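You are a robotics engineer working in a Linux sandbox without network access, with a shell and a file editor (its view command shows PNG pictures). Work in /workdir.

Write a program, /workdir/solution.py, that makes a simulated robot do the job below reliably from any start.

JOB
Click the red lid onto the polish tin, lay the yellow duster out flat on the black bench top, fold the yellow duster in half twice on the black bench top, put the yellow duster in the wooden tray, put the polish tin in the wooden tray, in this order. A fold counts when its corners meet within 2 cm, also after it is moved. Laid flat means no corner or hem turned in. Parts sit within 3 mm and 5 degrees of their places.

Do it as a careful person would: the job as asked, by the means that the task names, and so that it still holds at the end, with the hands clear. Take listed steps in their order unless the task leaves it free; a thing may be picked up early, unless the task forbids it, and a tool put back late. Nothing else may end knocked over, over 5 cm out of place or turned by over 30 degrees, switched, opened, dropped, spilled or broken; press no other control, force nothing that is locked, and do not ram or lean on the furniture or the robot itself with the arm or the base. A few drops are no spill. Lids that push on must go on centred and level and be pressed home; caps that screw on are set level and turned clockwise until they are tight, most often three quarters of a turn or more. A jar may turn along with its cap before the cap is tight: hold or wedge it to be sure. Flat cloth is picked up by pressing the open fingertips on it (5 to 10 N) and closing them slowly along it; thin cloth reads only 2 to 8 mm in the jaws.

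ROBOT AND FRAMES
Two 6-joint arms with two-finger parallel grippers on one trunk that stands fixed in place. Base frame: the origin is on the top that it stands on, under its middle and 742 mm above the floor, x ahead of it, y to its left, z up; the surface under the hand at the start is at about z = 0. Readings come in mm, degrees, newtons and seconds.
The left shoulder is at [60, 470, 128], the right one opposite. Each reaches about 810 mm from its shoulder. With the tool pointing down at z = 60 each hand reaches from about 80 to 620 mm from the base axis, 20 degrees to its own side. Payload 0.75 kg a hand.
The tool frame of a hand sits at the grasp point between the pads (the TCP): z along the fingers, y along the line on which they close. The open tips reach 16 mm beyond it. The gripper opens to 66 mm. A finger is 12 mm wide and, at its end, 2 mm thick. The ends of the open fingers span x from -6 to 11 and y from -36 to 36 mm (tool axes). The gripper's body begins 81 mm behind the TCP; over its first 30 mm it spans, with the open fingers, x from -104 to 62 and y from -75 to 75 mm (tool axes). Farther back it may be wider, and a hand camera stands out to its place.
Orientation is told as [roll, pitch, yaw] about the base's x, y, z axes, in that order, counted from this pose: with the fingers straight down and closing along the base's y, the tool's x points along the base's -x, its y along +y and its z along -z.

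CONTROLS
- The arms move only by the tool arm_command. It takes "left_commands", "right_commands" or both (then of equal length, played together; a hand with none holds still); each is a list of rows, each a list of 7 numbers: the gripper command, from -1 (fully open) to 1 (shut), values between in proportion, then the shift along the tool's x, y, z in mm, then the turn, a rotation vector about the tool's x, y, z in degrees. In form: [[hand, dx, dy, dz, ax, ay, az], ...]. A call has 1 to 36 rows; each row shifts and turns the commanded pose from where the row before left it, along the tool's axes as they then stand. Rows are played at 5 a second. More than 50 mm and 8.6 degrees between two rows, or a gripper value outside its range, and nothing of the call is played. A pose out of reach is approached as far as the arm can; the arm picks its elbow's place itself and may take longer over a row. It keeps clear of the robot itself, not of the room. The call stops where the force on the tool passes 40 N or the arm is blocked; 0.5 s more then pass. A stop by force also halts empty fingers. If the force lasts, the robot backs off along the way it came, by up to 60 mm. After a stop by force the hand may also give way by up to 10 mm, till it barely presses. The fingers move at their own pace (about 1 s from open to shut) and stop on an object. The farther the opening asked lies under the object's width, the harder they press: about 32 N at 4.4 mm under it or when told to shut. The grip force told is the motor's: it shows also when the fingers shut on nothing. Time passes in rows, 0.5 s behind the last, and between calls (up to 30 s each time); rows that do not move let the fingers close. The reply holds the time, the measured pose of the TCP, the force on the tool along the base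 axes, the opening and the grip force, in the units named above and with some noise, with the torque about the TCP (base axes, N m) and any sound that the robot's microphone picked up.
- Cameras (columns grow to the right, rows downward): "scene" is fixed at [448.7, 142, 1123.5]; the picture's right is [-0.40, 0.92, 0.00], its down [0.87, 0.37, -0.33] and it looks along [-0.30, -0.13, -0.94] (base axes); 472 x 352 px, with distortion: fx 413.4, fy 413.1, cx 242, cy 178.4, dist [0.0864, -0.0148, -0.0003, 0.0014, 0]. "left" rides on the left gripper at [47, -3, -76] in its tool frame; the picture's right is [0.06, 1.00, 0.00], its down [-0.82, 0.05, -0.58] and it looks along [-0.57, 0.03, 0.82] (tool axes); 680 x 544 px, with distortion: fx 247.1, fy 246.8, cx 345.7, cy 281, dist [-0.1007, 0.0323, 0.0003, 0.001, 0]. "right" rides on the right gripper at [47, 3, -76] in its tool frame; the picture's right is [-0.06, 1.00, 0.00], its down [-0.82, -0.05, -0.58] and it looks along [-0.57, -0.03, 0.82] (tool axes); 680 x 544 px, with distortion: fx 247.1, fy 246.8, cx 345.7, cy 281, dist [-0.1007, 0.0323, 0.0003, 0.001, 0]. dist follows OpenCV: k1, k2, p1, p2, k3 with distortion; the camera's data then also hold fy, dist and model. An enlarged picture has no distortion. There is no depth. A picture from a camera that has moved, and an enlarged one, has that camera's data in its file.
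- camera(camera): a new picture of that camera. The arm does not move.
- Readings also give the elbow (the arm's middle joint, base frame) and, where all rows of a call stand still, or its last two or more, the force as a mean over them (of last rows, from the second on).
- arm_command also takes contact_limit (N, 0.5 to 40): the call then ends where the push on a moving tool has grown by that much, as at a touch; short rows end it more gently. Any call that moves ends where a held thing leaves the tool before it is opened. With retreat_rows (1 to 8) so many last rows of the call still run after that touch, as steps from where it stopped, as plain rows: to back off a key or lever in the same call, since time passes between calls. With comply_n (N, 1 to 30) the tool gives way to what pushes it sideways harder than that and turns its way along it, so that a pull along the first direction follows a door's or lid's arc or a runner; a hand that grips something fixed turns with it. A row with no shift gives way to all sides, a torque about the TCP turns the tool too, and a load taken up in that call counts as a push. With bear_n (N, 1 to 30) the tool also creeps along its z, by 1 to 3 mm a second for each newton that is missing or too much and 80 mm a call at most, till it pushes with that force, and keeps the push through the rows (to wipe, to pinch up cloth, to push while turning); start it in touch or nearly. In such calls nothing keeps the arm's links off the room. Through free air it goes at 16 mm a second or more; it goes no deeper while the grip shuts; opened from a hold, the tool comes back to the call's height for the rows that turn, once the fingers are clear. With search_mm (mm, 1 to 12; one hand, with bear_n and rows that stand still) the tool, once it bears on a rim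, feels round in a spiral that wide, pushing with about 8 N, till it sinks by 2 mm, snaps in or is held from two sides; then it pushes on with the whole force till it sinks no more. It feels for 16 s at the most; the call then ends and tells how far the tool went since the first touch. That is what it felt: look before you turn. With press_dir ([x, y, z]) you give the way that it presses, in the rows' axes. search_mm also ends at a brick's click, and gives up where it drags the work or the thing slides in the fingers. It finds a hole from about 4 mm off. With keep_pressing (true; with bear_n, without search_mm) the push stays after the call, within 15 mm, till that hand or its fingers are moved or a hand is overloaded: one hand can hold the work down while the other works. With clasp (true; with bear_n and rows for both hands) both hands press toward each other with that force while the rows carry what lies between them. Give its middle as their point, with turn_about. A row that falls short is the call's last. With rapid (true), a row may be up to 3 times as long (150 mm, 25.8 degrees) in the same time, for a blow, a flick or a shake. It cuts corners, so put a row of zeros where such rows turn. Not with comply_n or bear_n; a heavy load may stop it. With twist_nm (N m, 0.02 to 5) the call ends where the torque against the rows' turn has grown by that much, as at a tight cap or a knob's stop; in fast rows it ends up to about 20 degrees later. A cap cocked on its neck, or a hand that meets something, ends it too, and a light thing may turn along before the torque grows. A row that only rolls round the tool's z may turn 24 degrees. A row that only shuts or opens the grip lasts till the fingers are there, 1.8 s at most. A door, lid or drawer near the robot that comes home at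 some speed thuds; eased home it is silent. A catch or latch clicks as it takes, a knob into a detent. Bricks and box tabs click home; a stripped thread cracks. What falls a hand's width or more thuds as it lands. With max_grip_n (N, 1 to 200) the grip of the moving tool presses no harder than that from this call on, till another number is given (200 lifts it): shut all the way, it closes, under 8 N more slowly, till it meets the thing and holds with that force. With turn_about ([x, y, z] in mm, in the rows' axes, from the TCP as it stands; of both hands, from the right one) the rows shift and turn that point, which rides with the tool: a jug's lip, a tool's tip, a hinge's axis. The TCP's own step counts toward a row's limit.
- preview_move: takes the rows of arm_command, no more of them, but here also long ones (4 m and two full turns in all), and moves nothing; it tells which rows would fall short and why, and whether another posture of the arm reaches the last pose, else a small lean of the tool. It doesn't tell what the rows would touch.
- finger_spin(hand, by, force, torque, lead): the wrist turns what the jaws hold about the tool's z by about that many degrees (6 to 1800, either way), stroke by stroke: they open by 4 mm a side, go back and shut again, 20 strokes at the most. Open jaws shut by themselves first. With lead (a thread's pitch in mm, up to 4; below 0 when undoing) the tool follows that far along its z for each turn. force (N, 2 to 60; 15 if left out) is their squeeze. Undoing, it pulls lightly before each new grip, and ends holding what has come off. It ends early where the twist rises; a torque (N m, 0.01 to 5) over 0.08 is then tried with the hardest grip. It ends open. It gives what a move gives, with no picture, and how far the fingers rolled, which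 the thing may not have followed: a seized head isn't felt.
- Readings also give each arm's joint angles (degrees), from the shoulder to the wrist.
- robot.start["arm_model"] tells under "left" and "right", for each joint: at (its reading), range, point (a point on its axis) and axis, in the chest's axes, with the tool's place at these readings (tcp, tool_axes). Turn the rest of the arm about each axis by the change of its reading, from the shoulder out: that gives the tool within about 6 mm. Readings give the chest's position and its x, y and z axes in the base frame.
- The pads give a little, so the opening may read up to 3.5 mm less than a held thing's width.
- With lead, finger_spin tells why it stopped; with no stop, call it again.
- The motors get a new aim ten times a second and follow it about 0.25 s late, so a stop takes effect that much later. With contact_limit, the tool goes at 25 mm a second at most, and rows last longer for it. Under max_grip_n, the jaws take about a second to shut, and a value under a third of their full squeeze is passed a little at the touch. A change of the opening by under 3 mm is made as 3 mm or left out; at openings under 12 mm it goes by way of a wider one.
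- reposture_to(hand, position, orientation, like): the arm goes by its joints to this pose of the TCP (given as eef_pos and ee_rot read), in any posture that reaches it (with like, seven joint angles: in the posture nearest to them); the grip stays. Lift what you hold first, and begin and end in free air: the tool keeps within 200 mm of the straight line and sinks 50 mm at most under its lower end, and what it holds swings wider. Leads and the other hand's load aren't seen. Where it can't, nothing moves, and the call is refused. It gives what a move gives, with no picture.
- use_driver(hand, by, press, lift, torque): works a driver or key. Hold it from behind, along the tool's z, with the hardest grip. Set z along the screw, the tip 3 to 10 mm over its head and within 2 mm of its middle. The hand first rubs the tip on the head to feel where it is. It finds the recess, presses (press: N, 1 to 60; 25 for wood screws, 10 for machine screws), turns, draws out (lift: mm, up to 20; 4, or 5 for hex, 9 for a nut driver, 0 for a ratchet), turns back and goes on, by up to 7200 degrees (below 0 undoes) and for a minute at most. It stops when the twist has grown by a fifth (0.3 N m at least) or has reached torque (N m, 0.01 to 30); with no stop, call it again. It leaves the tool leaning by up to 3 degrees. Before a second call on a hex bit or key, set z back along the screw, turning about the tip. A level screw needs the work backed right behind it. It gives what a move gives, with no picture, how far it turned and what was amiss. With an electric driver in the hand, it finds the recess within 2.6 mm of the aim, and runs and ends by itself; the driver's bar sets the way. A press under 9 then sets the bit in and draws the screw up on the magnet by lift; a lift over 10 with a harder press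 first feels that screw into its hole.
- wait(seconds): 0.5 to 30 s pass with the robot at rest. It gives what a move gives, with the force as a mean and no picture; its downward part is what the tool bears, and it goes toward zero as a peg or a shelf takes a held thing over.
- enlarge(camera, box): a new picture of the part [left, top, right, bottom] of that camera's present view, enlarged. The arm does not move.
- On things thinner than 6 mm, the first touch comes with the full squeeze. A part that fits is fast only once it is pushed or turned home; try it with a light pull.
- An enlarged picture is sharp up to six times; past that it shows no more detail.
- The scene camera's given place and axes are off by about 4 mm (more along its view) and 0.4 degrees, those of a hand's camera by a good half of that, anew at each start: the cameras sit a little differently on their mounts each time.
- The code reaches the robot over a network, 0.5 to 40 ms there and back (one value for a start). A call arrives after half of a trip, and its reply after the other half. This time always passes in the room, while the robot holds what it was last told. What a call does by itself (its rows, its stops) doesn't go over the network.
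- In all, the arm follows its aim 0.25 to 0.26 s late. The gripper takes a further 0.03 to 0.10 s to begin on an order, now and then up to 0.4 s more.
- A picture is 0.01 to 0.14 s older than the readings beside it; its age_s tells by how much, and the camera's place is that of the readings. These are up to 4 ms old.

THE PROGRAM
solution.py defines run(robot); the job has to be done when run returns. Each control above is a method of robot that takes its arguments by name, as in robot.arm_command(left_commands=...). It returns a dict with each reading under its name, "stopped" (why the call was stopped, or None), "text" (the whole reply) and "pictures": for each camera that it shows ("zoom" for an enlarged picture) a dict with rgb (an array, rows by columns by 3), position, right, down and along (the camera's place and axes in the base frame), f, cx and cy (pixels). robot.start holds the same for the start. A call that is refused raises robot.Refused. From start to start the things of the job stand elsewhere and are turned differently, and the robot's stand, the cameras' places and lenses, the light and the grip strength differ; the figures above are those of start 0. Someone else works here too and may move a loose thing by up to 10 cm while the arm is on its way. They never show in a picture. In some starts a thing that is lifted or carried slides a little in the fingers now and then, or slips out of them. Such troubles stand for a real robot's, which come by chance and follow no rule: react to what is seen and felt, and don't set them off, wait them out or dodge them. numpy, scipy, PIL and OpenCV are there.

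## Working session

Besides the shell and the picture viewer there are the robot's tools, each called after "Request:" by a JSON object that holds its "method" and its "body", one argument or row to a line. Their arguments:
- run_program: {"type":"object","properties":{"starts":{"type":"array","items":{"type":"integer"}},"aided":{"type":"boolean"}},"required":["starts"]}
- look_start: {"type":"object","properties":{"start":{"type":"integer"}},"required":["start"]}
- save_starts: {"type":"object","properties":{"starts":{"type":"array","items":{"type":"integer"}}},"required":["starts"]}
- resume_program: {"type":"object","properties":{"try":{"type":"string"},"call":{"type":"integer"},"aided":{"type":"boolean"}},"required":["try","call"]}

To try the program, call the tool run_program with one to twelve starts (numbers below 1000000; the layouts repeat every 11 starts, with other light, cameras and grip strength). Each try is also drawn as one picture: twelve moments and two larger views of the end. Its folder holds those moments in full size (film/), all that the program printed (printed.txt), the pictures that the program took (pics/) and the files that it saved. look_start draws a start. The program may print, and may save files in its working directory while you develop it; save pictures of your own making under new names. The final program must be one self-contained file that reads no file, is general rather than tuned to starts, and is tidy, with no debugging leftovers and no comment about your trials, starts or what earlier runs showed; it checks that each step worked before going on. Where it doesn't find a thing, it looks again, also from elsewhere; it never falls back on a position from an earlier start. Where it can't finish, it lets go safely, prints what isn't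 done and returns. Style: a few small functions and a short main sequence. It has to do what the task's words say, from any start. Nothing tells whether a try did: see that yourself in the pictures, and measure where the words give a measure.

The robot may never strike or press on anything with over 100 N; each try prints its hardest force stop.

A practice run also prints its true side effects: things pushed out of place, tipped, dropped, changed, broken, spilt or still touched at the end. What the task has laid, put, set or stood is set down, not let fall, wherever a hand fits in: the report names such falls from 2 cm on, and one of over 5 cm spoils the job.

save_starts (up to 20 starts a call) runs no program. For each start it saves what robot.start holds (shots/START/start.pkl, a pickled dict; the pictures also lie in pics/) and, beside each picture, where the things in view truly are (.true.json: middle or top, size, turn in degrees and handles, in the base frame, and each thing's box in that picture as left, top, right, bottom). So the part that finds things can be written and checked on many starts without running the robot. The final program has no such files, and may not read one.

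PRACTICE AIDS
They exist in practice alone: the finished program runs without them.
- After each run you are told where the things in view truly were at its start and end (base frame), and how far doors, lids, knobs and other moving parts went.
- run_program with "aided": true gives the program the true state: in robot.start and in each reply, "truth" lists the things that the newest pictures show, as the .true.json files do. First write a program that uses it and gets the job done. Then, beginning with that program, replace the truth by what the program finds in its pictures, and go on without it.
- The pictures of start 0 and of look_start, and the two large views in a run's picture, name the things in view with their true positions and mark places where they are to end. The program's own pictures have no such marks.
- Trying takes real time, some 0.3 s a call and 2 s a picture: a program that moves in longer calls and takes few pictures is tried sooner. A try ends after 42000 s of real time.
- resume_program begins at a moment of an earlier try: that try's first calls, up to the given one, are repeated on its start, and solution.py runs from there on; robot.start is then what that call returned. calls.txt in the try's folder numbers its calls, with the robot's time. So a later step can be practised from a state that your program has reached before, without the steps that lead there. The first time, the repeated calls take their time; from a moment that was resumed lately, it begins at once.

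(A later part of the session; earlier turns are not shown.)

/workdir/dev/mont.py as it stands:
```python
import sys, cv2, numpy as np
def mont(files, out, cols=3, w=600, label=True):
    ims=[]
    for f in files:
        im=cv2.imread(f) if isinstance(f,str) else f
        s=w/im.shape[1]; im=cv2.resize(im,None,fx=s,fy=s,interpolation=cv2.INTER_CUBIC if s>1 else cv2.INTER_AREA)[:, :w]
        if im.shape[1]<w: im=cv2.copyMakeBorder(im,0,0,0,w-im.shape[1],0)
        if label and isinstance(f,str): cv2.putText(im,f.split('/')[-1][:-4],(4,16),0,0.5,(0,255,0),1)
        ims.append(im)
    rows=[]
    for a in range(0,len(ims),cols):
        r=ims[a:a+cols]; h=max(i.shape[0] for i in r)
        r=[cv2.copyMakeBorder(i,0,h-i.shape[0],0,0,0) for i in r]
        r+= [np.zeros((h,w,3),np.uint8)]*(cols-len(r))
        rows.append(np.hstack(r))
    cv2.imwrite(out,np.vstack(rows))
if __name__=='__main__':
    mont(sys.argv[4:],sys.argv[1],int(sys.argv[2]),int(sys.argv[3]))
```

View /workdir/start0/pics/000_scene.png

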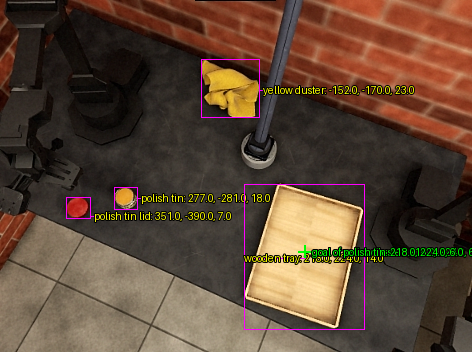

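View /workdir/v/a1.png

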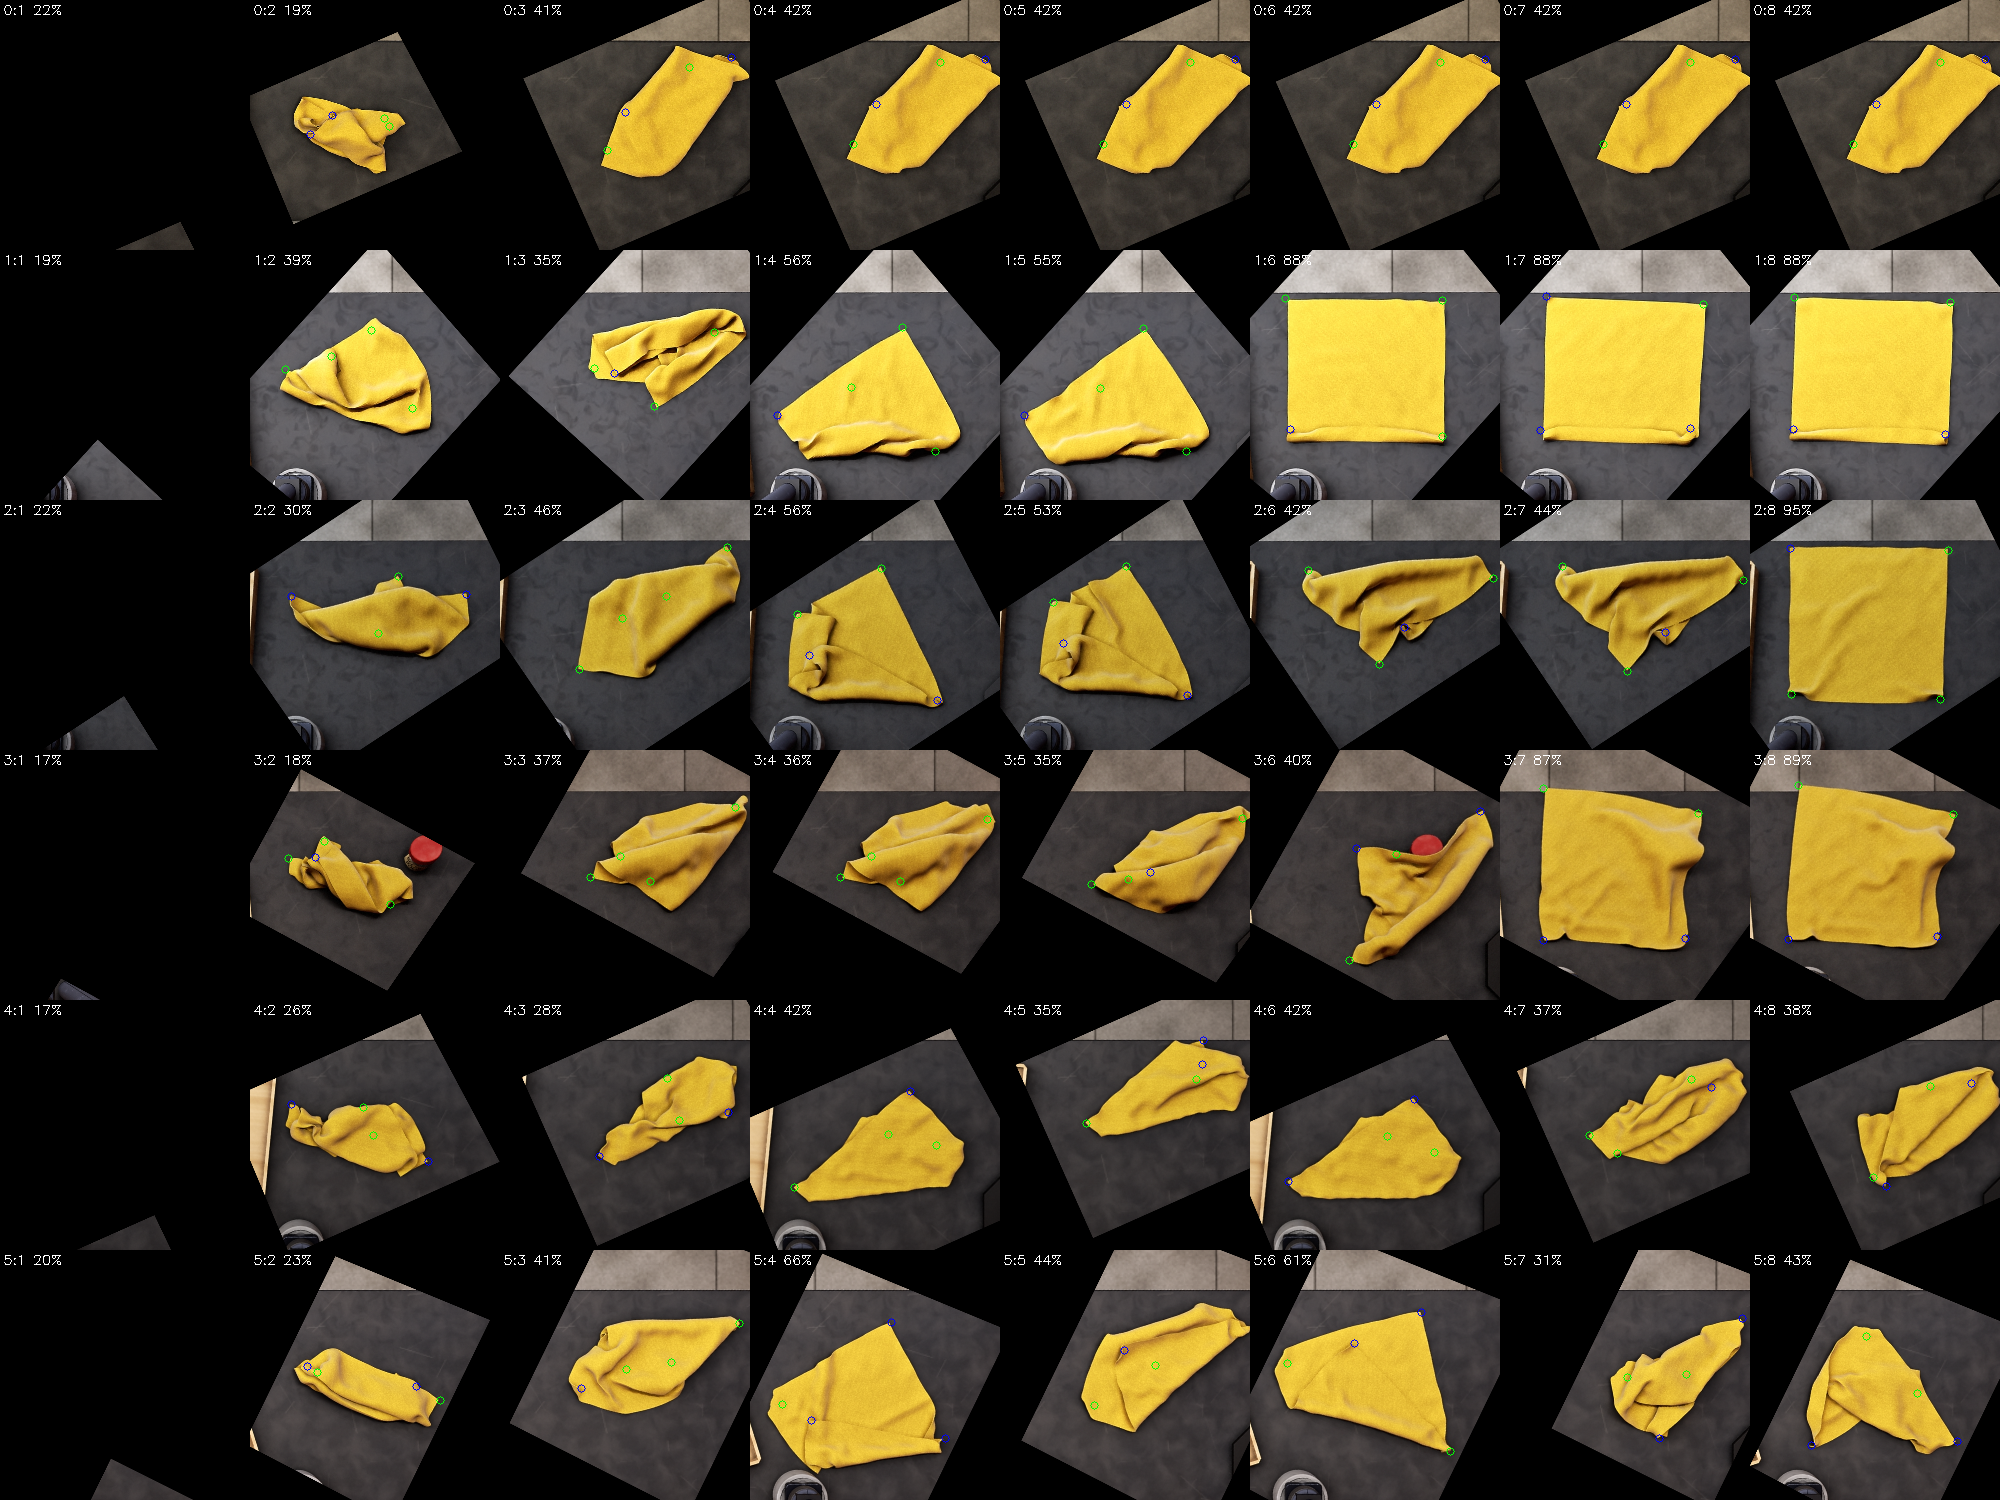

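View /workdir/v/a2.png

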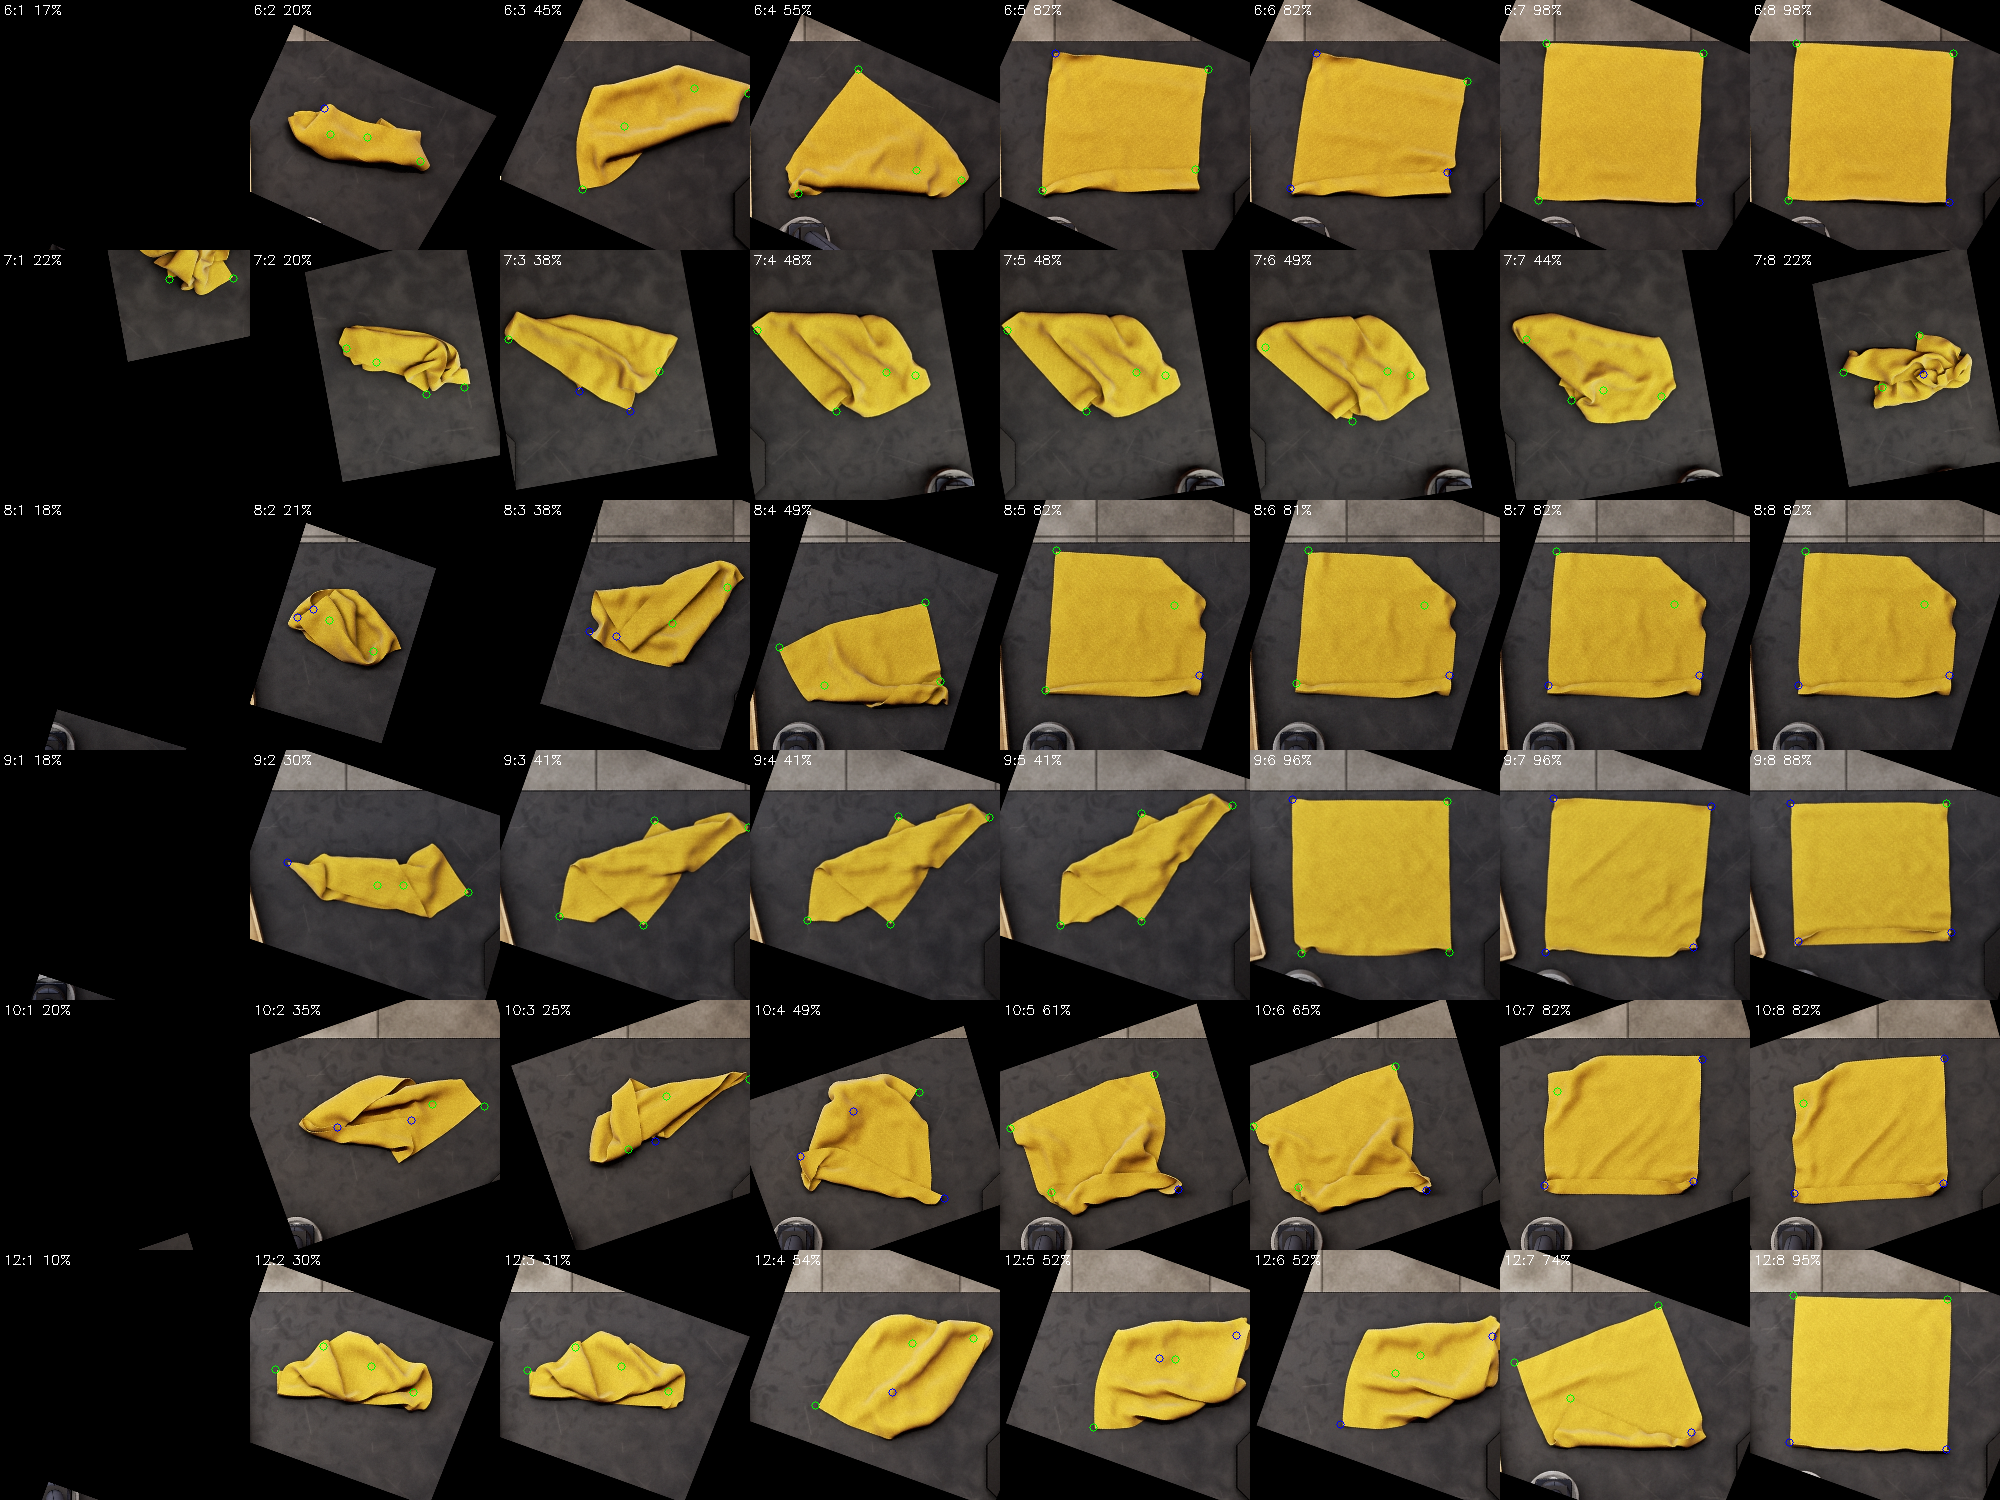

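```bash
cd /workdir && for n in 0 1 2 3 4 5 6 7 8 9 10 12; do echo "== $n"; grep -E "LIE|wrong|lifted|TROUBLE|plan|closed|KITE" runs/011_start$n/log.txt | sed -E 's/duster //; s/\[\[.*\]\]//; s/\{.*\}//' | cut -c1-70 | tr '\n' '|' | tr -s ' ' | cut -c1-1200; echo; done; python3 dev/mont.py v/a.png 3 660 runs/011_start0/k_4preleft.png runs/011_start5/k_4preright.png runs/011_start12/k_7preleft.png runs/011_start12/k_7preright.png runs/011_start8/k_5preleft.png runs/011_start6/k_4lie.png 2>&1 | tail -1; ls runs/011_start5 runs/011_start8 | grep pre
```

```text
== 0
closed 80.6| LIE 1 t=95.0 area=25 open 0.23 top 84.0| wrong 355 of 1631| LIE 2 t=125.0 area=20 open 0.2 top 67.0|KITE tip [ 245.6 -206. 20. ]| wrong 168 of 657| lifted [2.6]| LIE 3 t=153.5 area=45 open 0.42 top 28.0|plan length 212.10597825850652 drop 0.0 ['left', 'right']| wrong 363 of 1553| wrong 50 of 847| lifted [2.0, 0.0]| LIE 4 t=178.0 area=47 open 0.44 top 25.0|plan length 203.69350562286272 drop 0.0 ['left', 'right']| wrong 645 of 1609| LIE 5 t=203.7 area=47 open 0.44 top 25.0|plan length 208.04574590630102 drop 0.0 ['left', 'right']| wrong 672 of 1608| LIE 6 t=216.8 area=47 open 0.44 top 25.0|plan length 207.87308636381542 drop 0.0 ['left', 'right']| wrong 568 of 1575| LIE 7 t=229.9 area=47 open 0.44 top 25.0|plan length 203.69350562286272 drop 0.0 ['left', 'right']| wrong 657 of 1640| LIE 8 t=255.4 area=47 open 0.44 top 25.0|

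== 1
closed 42.6| LIE 1 t=64.0 area=21 open 0.22 top 59.0| wrong 15 of 1857| LIE 2 t=91.5 area=43 open 0.44 top 46.0|KITE tip [ 130.9 -260.1 20. ]| wrong 45 of 893| lifted [2.2]| LIE 3 t=116.2 area=39 open 0.36 top 42.0|plan length 233.2689552093662 drop 0.0 ['left', 'right']| wrong 0 of 1065| wrong 280 of 1585| lifted [2.5, 3.6]| LIE 4 t=148.6 area=62 open 0.6 top 40.0|plan length 204.12500262596618 drop 0.0 ['left', 'right']| wrong 0 of 1515| wrong 0 of 1004| lifted [1.7, 0.0]| LIE 5 t=171.4 area=61 open 0.6 top 40.0|plan length 253.80297196234977 drop 0.0 ['left', 'right']| wrong 0 of 1102| wrong 0 of 1139| lifted [2.2, 2.2]| LIE 6 t=202.9 area=97 open 0.89 top 18.0|plan length 277.1498991907289 drop 0.0 ['left', 'right']| wrong 0 of 897| wrong 0 of 985| lifted [2.0, 2.5]| LIE 7 t=237.7 area=97 open 0.9 top 20.0|plan length 277.81678975611413 drop 0.0 ['left', 'right']| wrong 0 of 939| wrong 0 of 1008| lifted [2.2, 1.7]| LIE 8 t=269.1 area=97 open 0.91 top 18.0|

== 2
closed 78.5| LIE 1 t=98.7 area=24 open 0.24 top 54.0| wrong 106 of 1353| LIE 2 t=126.7 area=33 open 0.35 top 46.0|KITE tip [ 242.6 -337.4 20. ]| wrong 3 of 1180| lifted [2.5]| LIE 3 t=153.8 area=51 open 0.48 top 36.0|plan length 204.27338903587398 drop 0.0 ['left', 'right']| wrong 16 of 1545| wrong 43 of 769| lifted [2.5, 1.4]| LIE 4 t=186.4 area=62 open 0.58 top 45.0|plan length 211.09106384090748 drop 0.0 ['left', 'right']| wrong 71 of 1094| wrong 13 of 1802| lifted [0.0, 0.0]| LIE 5 t=208.0 area=59 open 0.55 top 46.0|KITE tip [ 99.5 -285.2 3. ]| wrong 20 of 749| lifted [1.7]| LIE 6 t=235.9 area=46 open 0.43 top 46.0|plan length 252.88866722427744 drop 0.0 ['left', 'right']| wrong 20 of 880| wrong 0 of 940| lifted [0.0, 2.2]| LIE 7 t=260.3 area=49 open 0.45 top 45.0|plan length 266.497005043771 drop 0.0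 ['left', 'right']| wrong 0 of 796| wrong 0 of 974| lifted [2.2, 2.1]| LIE 8 t=296.3 area=105 open 0.96 top 16.0|

== 3
TROUBLE the polish tin is nowhere to be seen| LIE 1 t=134.4 area=18 open 0.18 top 63.0| wrong 61 of 1740| LIE 2 t=162.7 area=20 open 0.21 top 57.0|KITE tip [ 189.7 -218. 20. ]| wrong 35 of 759| lifted [2.9]| LIE 3 t=188.0 area=41 open 0.38 top 67.0|KITE tip [ 384.4 -394.3 3. ]| wrong 295 of 808| lifted [0.0]| LIE 4 t=201.9 area=40 open 0.39 top 67.0|KITE tip [ 348.8 -390.1 3. ]| wrong 77 of 1008| lifted [3.6]| LIE 5 t=225.6 area=38 open 0.37 top 64.0|KITE tip [ 358.5 -402.1 3. ]| wrong 77 of 957| lifted [1.8]| LIE 6 t=249.6 area=44 open 0.41 top 61.0|plan length 231.99975425397622 drop 0.0 ['left', 'right']| wrong 0 of 745| wrong 64 of 666| lifted [1.8, 1.4]| LIE 7 t=284.8 area=95 open 0.88 top 52.0|plan length 280.472252582776 drop 0.0 ['left', 'right']| wrong 0 of 943| wrong 35 of 482| lifted [0.0, 1.8]| LIE 8 t=305.2 area=98 open 0.89 top 53.0|

== 4
closed 206.1| LIE 1 t=226.8 area=19 open 0.19 top 69.0| wrong 205 of 2305| LIE 2 t=258.5 area=28 open 0.29 top 51.0|KITE tip [ 169.9 -250.6 20. ]| wrong 277 of 1025| lifted [2.2]| LIE 3 t=281.5 area=31 open 0.3 top 45.0|plan length 214.81515514903225 drop 0.0 ['left', 'right']| wrong 42 of 1049| wrong 166 of 1113| lifted [2.2, 1.8]| LIE 4 t=313.1 area=47 open 0.43 top 28.0|KITE tip [ 204. -328.1 3. ]| wrong 330 of 1334| lifted [2.6]| LIE 5 t=341.0 area=38 open 0.36 top 39.0|plan length 238.71221683228157 drop 0.0 ['left', 'right']| wrong 0 of 1086| wrong 96 of 1159| lifted [2.0, 2.0]| LIE 6 t=374.8 area=47 open 0.42 top 29.0|KITE tip [ 172.2 -323.4 3. ]| wrong 288 of 1393| lifted [2.2]| LIE 7 t=398.7 area=41 open 0.38 top 45.0|KITE tip [ 337.8 -387.5 3. ]| wrong 88 of 1413| lifted [2.2]| LIE 8 t=423.1 area=42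 open 0.39 top 41.0|

== 5
closed 31.1| LIE 1 t=51.3 area=22 open 0.21 top 68.0| wrong 150 of 1919| LIE 2 t=81.8 area=25 open 0.25 top 56.0|KITE tip [ 188.8 -270.3 20. ]| wrong 49 of 825| lifted [2.2]| LIE 3 t=110.7 area=45 open 0.43 top 46.0|plan length 199.61042411227658 drop 0.0 ['left', 'right']| wrong 8 of 1412| wrong 76 of 844| lifted [2.6, 3.7]| LIE 4 t=145.1 area=72 open 0.66 top 30.0|KITE tip [ 107.6 -283.2 3. ]| wrong 35 of 1120| lifted [4.3]| LIE 5 t=168.2 area=49 open 0.46 top 39.0|plan length 284.2535846960148 drop 82.55967788536037 ['left', 'right'| wrong 290 of 1380| wrong 18 of 744| lifted [2.4, 2.7]| LIE 6 t=203.5 area=68 open 0.62 top 27.0|plan length 256.8349951296364 drop 0.0 ['right']|KITE tip [ 362. -242.1 3. ]| wrong 0 of 1217| lifted [2.2]| LIE 7 t=227.1 area=34 open 0.32 top 58.0|plan length 195.23578408560542 drop 0.0 ['left', 'right']| wrong 205 of 1337| wrong 58 of 1403| lifted [2.4, 2.9]| LIE 8 t=260.7 area=48 open 0.46 top 33.0|

== 6
closed 83.6| LIE 1 t=105.6 area=19 open 0.18 top 77.0| wrong 105 of 1990| LIE 2 t=136.1 area=22 open 0.23 top 40.0|KITE tip [ 152. -251.9 20. ]| wrong 2 of 447| lifted [1.9]| LIE 3 t=160.3 area=50 open 0.48 top 33.0|plan length 251.577300207272 drop 0.0 ['left', 'right']| wrong 0 of 1229| wrong 0 of 1152| lifted [2.4, 3.0]| LIE 4 t=194.2 area=61 open 0.58 top 31.0|plan length 280.97126019426844 drop 0.0 ['left', 'right']| wrong 0 of 1064| wrong 0 of 1267| lifted [2.5, 2.5]| LIE 5 t=233.0 area=91 open 0.83 top 20.0|plan length 284.827074736193 drop 0.0 ['left', 'right']| wrong 0 of 1052| wrong 1 of 1629| lifted [0.0, 2.1]| LIE 6 t=258.3 area=90 open 0.84 top 19.0|plan length 278.44618087452005 drop 0.0 ['left', 'right']| wrong 0 of 1035| wrong 0 of 910| lifted [1.8, 2.5]| LIE 7 t=290.5 area=108 open 0.99 top 16.0|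 LIE 8 t=290.5 area=107 open 0.99 top 16.0|

== 7
closed 94.5| LIE 1 t=115.8 area=24 open 0.23 top 64.0| wrong 210 of 1629| LIE 2 t=146.5 area=22 open 0.23 top 47.0|KITE tip [302.7 220. 20. ]| wrong 78 of 835| lifted [3.5]| LIE 3 t=174.2 area=41 open 0.39 top 46.0|KITE tip [330.6 388.6 3. ]| wrong 62 of 624| lifted [2.3]| LIE 4 t=197.7 area=53 open 0.49 top 41.0|plan length 202.17838887577466 drop 0.0 ['left', 'right']| wrong 42 of 916| wrong 526 of 1494| LIE 5 t=210.8 area=53 open 0.49 top 41.0|plan length 203.88106960520608 drop 0.0 ['left', 'right']| wrong 20 of 922| wrong 412 of 1558| lifted [2.0, 0.0]| LIE 6 t=233.1 area=54 open 0.49 top 38.0|KITE tip [310.9 384.1 3. ]| wrong 33 of 953| lifted [2.0]| LIE 7 t=256.9 area=49 open 0.45 top 46.0|plan length 191.83873406429635 drop 0.0 ['left', 'right']| wrong 17 of 1599| wrong 10 of 1245| lifted [3.1, 2.0]| LIE 8 t=320.2 area=24 open 0.25 top 45.0|

== 8
closed 77.6| LIE 1 t=98.3 area=20 open 0.2 top 68.0| wrong 39 of 2156| LIE 2 t=129.1 area=23 open 0.23 top 56.0|KITE tip [ 192.7 -200.8 20. ]| wrong 82 of 886| lifted [3.0]| LIE 3 t=152.1 area=42 open 0.4 top 32.0|plan length 226.8869831274377 drop 0.0 ['left', 'right']| wrong 1 of 852| wrong 245 of 1217| lifted [1.9, 2.7]| LIE 4 t=187.0 area=54 open 0.51 top 42.0|plan length 274.42807550428404 drop 0.0 ['left', 'right']| wrong 0 of 914| wrong 0 of 1043| lifted [2.3, 2.3]| LIE 5 t=219.0 area=90 open 0.83 top 22.0|plan length 248.20359085272042 drop 0.0 ['left', 'right']| wrong 18 of 948| wrong 0 of 918| lifted [0.0, 0.0]| LIE 6 t=241.1 area=90 open 0.83 top 22.0|plan length 232.73032367220725 drop 0.0 ['left', 'right']| wrong 0 of 1199| wrong 0 of 931| lifted [0.0, 0.0]| LIE 7 t=262.5 area=90 open 0.83 top 20.0|plan length 233.17494570125695 drop 0.0 ['left', 'right']| wrong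 0 of 1246| wrong 0 of 990| lifted [0.0, 0.0]| LIE 8 t=284.6 area=90 open 0.83 top 20.0|

== 9
closed 79.5| LIE 1 t=100.5 area=19 open 0.2 top 60.0| wrong 199 of 2210| LIE 2 t=131.8 area=33 open 0.33 top 32.0|KITE tip [ 206.5 -333.7 20. ]| wrong 17 of 916| lifted [2.4]| LIE 3 t=157.0 area=45 open 0.43 top 28.0|plan length 240.17606913638377 drop 0.0 ['left', 'right']| wrong 0 of 1036| wrong 0 of 1319| lifted [2.1, 0.0]| LIE 4 t=178.7 area=45 open 0.43 top 27.0|plan length 243.54937148239915 drop 0.0 ['left', 'right']| wrong 0 of 981| wrong 0 of 1304| lifted [2.1, 0.0]| LIE 5 t=200.5 area=45 open 0.44 top 25.0|plan length 261.98283167968987 drop 0.0 ['left', 'right']| wrong 49 of 1065| wrong 0 of 800| lifted [2.1, 2.1]| LIE 6 t=234.9 area=106 open 0.97 top 16.0|plan length 279.4001155259474 drop 0.0 ['left', 'right']| wrong 0 of 829| wrong 0 of 961| lifted [3.0, 1.8]| LIE 7 t=270.2 area=105 open 0.96 top 32.0|plan length 282.37975100316 drop 0.0 ['left', 'right']| wrong 0 of 955| wrong 0 of 900| lifted [2.1, 2.7]| LIE 8 t=305.2 area=97 open 0.89 top 26.0|

== 10
closed 35.2| LIE 1 t=51.1 area=22 open 0.23 top 67.0| wrong 144 of 1959| LIE 2 t=78.7 area=39 open 0.4 top 41.0|KITE tip [ 278. -358.3 20. ]| wrong 0 of 835| lifted [1.5]| LIE 3 t=101.5 area=27 open 0.28 top 39.0|plan length 203.95357619670034 drop 0.0 ['left', 'right']| wrong 26 of 998| wrong 87 of 184| lifted [2.3, 2.3]| LIE 4 t=133.6 area=54 open 0.52 top 45.0|plan length 193.80588109663648 drop 0.0 ['left', 'right']| wrong 24 of 1321| wrong 0 of 753| lifted [2.7, 1.9]| LIE 5 t=172.2 area=67 open 0.63 top 40.0|plan length 277.43245077949064 drop 0.0 ['left', 'right']| wrong 0 of 887| wrong 0 of 1111| lifted [1.9, 0.0]| LIE 6 t=195.4 area=72 open 0.67 top 39.0|plan length 279.49852870679496 drop 0.0 ['left', 'right']|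 wrong 2 of 855| wrong 0 of 1106| lifted [2.3, 1.5]| LIE 7 t=226.4 area=90 open 0.82 top 26.0|plan length 226.96557734384197 drop 0.0 ['right']|plan length 202.17740366499373 drop 0.0 ['left', 'right']| wrong 5 of 1065| wrong 10 of 1312| lifted [0.8, 0.0]| LIE 8 t=249.2 area=90 open 0.83 top 26.0|

== 12
closed 31.9| LIE 1 t=52.9 area=11 open 0.22 top 59.0| wrong 126 of 1556| LIE 2 t=80.1 area=33 open 0.32 top 40.0|KITE tip [ 188.4 -259.2 20. ]| wrong 226 of 1057| lifted [0.0]| LIE 3 t=95.4 area=34 open 0.33 top 40.0|KITE tip [ 190.6 -267.4 3. ]| wrong 229 of 1053| lifted [2.2]| LIE 4 t=124.6 area=60 open 0.56 top 38.0|KITE tip [ 328. -385.6 3. ]| wrong 8 of 1033| lifted [2.2]| LIE 5 t=149.4 area=57 open 0.53 top 43.0|KITE tip [ 334.3 -404. 3. ]| wrong 125 of 1124| lifted [4.0]| LIE 6 t=178.1 area=57 open 0.53 top 39.0|plan length 221.7462018249731 drop 0.0 ['left', 'right']| wrong 0 of 1251| wrong 267 of 1065| lifted [3.4, 2.6]| LIE 7 t=211.2 area=81 open 0.75 top 34.0|plan length 275.93008365772533 drop 0.0 ['left', 'right']| wrong 0 of 996| wrong 0 of 1052| lifted [2.6, 2.2]| LIE 8 t=246.8 area=104 open 0.97 top 17.0|

k_1preright.pkl
k_1preright.png
k_2preright.pkl
k_2preright.png
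k_3preleft.pkl
k_3preleft.png
k_3preright.pkl
k_3preright.png
k_4preright.pkl
k_4preright.png
k_5preleft.pkl
k_5preleft.png
k_5preright.pkl
k_5preright.png
k_6preright.pkl
k_6preright.png
k_7preleft.pkl
k_7preleft.png
k_7preright.pkl
k_7preright.png
k_1preright.pkl
k_1preright.png
k_2preright.pkl
k_2preright.png
k_3preleft.pkl
k_3preleft.png
k_3preright.pkl
k_3preright.png
k_4preleft.pkl
k_4preleft.png
k_4preright.pkl
k_4preright.png
k_5preleft.pkl
k_5preleft.png
k_5preright.pkl
k_5preright.png
k_6preleft.pkl
k_6preleft.png
k_6preright.pkl
k_6preright.png
k_7preleft.pkl
k_7preleft.png
k_7preright.pkl
k_7preright.png
```

View /workdir/v/a.png

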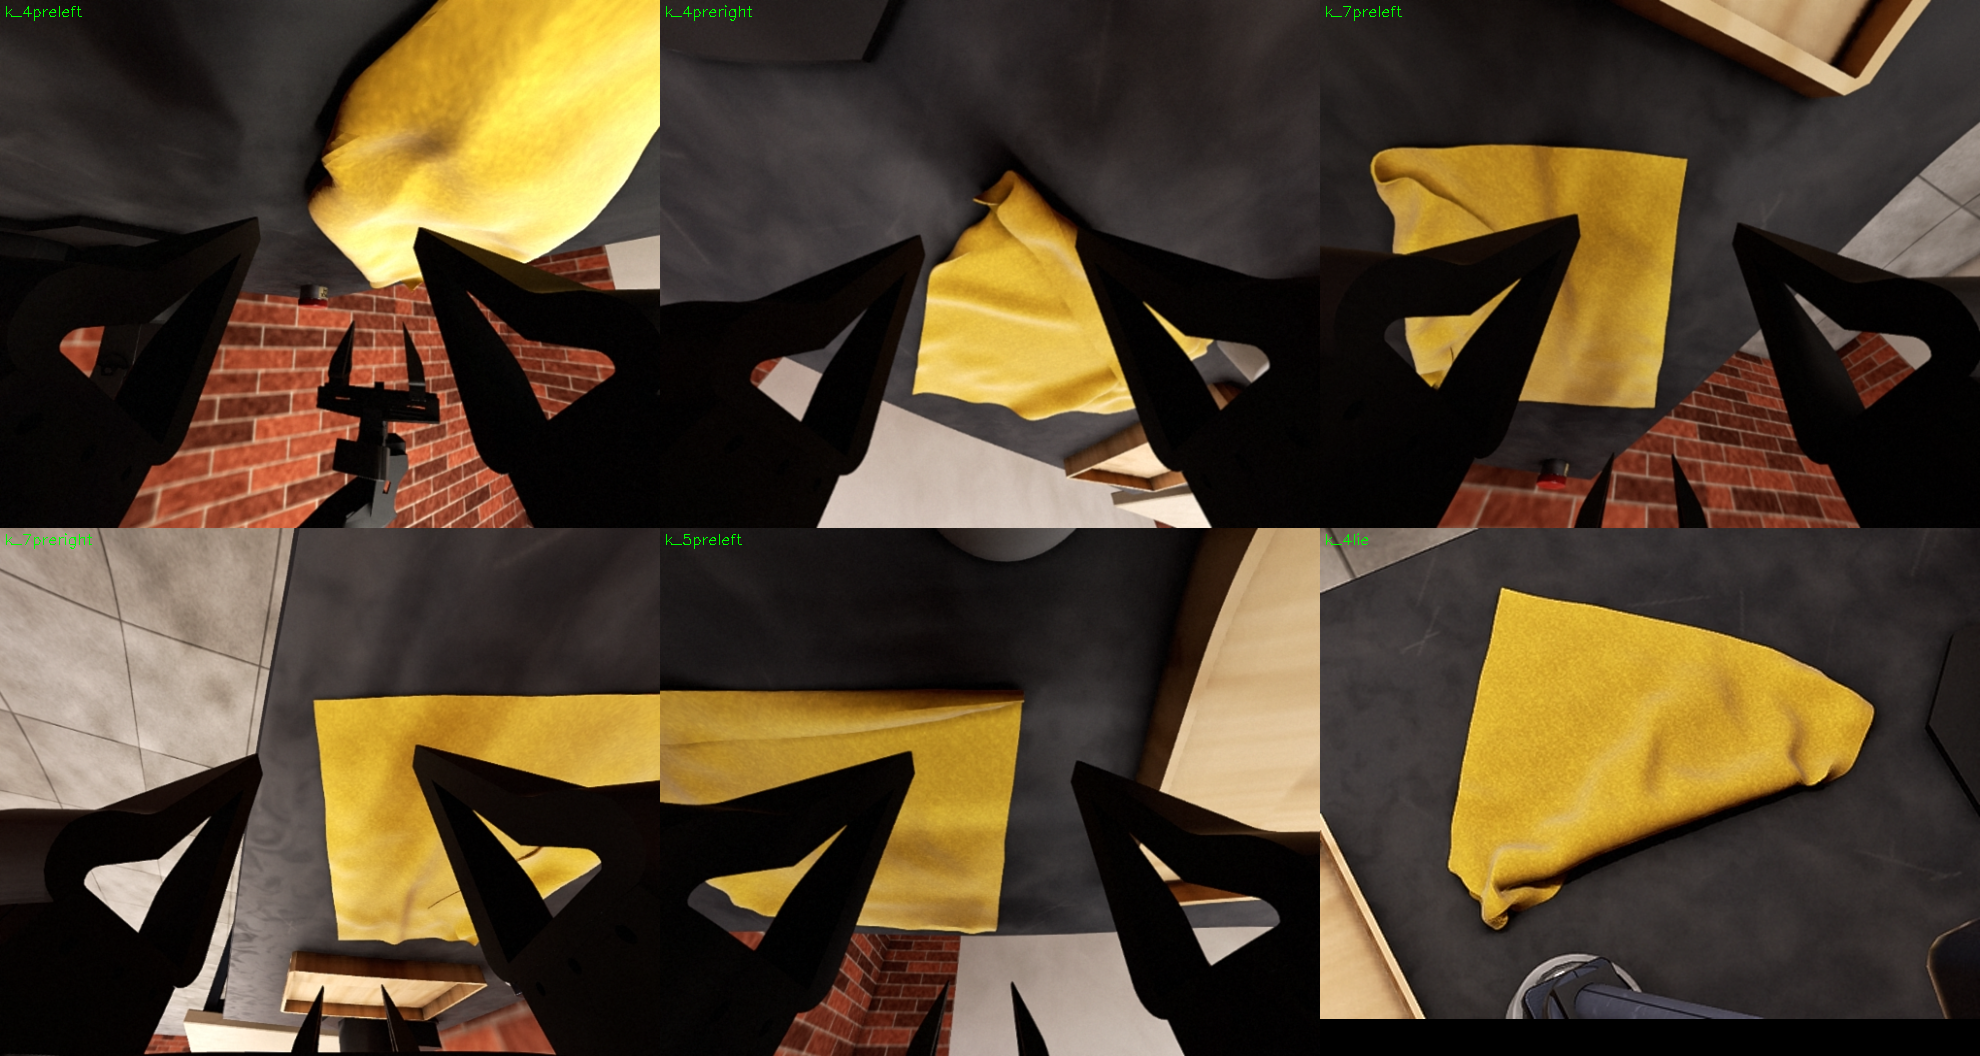

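```bash
cd /workdir && head -40 runs/011_start3/log.txt | cut -c1-220; echo; head -30 runs/011_start4/log.txt | cut -c1-200; for r in 012 013 014 015 016 017 018 019 020; do ls -d runs/${r}_*; done | tr '\n' ' '
```

```text
cal {'left': 3206, 'right': 3604, 'scene': 1234} {'left': [array([ 1.3,  0.1,  0. , -3.5,  3. , -1. ]), array([ 0.1,  0. , -0. ]), array([ 8.7, -3.8,  1.3]), array([-0.2, -0.4]), array([-0.3, -0.7,  0.6,  0.2, -0. ,  0. 
held guess [-0.5  0.   7.6]
tin [ 285.7 -223.1   35. ] found (array([ 285.2, -223.4,   35. ]), np.float64(23.993230441878936))
held [ 1.9 -0.6  9.1]
   over [-0.4 -0.1 -0.2]
   entering [0.  1.  1.1] [0.5, 0.7, 2.0]
   down [1.1 1.2 4.1] [-0.5, 0.7, 10.4]
   over [ 0.1  0.3 -0.7]
   entering [0.3 0.4 0.5] [0.1, 1.3, 1.3]
   down [1.  0.6 3.4] [0.5, 0.4, 10.8]
   over [-0.7 -0.4  0.3]
   entering [-0.1  0.3  0.8] [1.5, 2.0, 3.3]
   down [-0.2 -0.4  3.1] [-0.8, 0.2, 10.0]
   over [-0.6 -0.1  0.1]
   entering [ 0.2 -1.4  0.5] [0.8, -0.2, 1.9]
   down [-0.3 -1.   2.5] [1.3, -1.5, 11.4]
press 5 [-1.6 -1.  23.8] 
press 14 [-0.3  0.6 23.4] 
press 22 [ 0.1  1.  23.5] 
press 30 [ 0.5  1.4 23.5] 
press 5 [-0.4 -0.3 23.9] 
press 14 [-0.3 -0.2 23.9] 
press 22 [-0.2  0.3 24.1] 
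press 30 [ 0.3  0.7 24.2] 
TROUBLE the polish tin is nowhere to be seen
   duster LIE 1 t=134.4 area=18 [[-115, -114, 1], [-190, -9, 2], [-115, -147, 24], [-171, -222, 1]] open 0.18 top 63.0
heap [-139.6 -148.3    0. ] 74.93200157169872 [116.5   5.4 130.6  23.9  23.6  96.3]
   wrong 61 of 1740
heap t=143.4 real=490 right p=[-137.7 -150.1   21.3] z=[-0.31, 0.26, -0.91] F=[3.1, -3.7, 3.4] w=4.7 q=[117.    7.1 128.3  18.3  26.   94.5] 
hang t=150.9 real=559 right p=[ 240.1 -403.9  396.2] z=[0.12, 0.06, -0.99] F=[-2.8, -0.1, -5.1] w=3.6 q=[ 24.1 -25.3  81.1  -6.3 117.9  13.3] 
   duster hang [[257, -416, 309], [221, -349, 136], [222, -400, 427], [250, -433, 317]] open 0.11 top 427.0
trailed t=156.3 real=632 right p=[242.4 -14.5  38.7] z=[-0.0, -0.02, -1.0] F=[-3.9, -7.4, -0.2] w=3.2 q=[70.1 35.6 73.8 -7.2 73.2  0.6] 
   duster LIE 2 t=162.7 area=20 [[273, 22, 1], [181, -183, 1], [255, -14, 57], [307, -49, 1]] open 0.21 top 57.0
KITE tip [ 189.7 -218.    20. ]
   wrong 35 of 759
   pinched right [-0.7  1.3  2.5] 2.9 [-0.8, 0.3, 9.2] None 171.9
   lifted [2.9]
hang t=177.4 real=761 right p=[131.2  -0.5 433.9] z=[0.09, 0.6, -0.8] F=[2.7, 10.4, 9.5] w=1.8 q=[82.6 14.2 36.9 -6.5 93.1  5.1] 
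   duster hang [[198, 50, 187], [143, 8, 390], [151, 6, 209], [105, 63, 101]] open 0.14 top 449.0
trailed t=182.8 real=813 right p=[ 333.9 -370.    40.8] z=[-0.01, 0.01, -1.0] F=[0.6, 1.3, 3.3] w=1.8 q=[ 23.2   1.3 127.2  -6.3  53.2   2.2] 

cal {'left': 3113, 'right': 3347, 'scene': 1230} {'left': [array([-0.6,  0.4, -0.1,  1.8,  0.2, -0.2]), array([-0. ,  0.1,  0. ]), array([1.9, 0.3, 1.1]), array([-0. , -0.3]), array([-1.2, -0.1,  2.2,
held guess [-0.2  0.   5.5]
tin [ 313.9 -191.9   35. ] found (array([ 313.6, -191.8,   35. ]), np.float64(24.063701418119148))
held [-0.2  0.   5.5]
   over [-0.9 -4.7 -3.7]
   entering [-0.4 -2.4 -1.4] [-1.2, -3.4, 6.0]
   down [ 1.1 -0.6  2.6] [1.1, -3.3, 14.6]
   over [0.1 0.8 0.4]
   entering [ 0.8 -0.4  0.7] [-2.2, 0.0, 2.4]
   down [ 0.9 -0.   2.9] [2.0, 0.4, 9.5]
   over [-0.2  0.5  0.4]
   entering [1.1 1.2 4.2] [0.4, 2.5, 11.6]
   down [1.7 1.3 6.5] [-0.7, -0.5, 20.0]
   over [-0.4  0.3  0.4]
   entering [-1.  -1.3  1.9] [0.0, 1.4, 6.2]
   down [-0.3 -0.5  6.3] [-3.6, -5.2, 16.4]
   over [ 0.4  0.4 -0.4]
   entering [1.8 1.  2.4] [0.6, -0.3, 10.6]
   down [2.2 2.  5.9] [1.1, -1.1, 17.9]
   over [-0.6  0.2  0.2]
   entering [2.3 1.2 0.6] [0.0, 0.7, 11.7]
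   down [2.5 1.6 4.4] [1.4, 0.7, 18.4]
   over [0.3 0.1 0.5]
   entering [1.  1.7 1.1] [-0.2, 0.9, 2.2]
   down [1.2 0.5 3.2] [-0.5, 0.4, 8.0]
   over [ 0.6 -0.4  0.4]
   entering [1.6 1.9 3.1] [2.2, 0.2, 3.0]
   down [0.9 1.9 3.6] [1.1, -0.2, 6.3]
held guess [-0.5 -0.   4.9]
tin [ 294.5 -209.1   35. ] found (array([ 294.1, -208.6,   35. ]), np.float64(24.015855512917124))
runs/012_start6 runs/013_start12 runs/014_start6 runs/015_start6 runs/016_start6 runs/017_start6 runs/018_start6 runs/019_start6 runs/020_start6 
```

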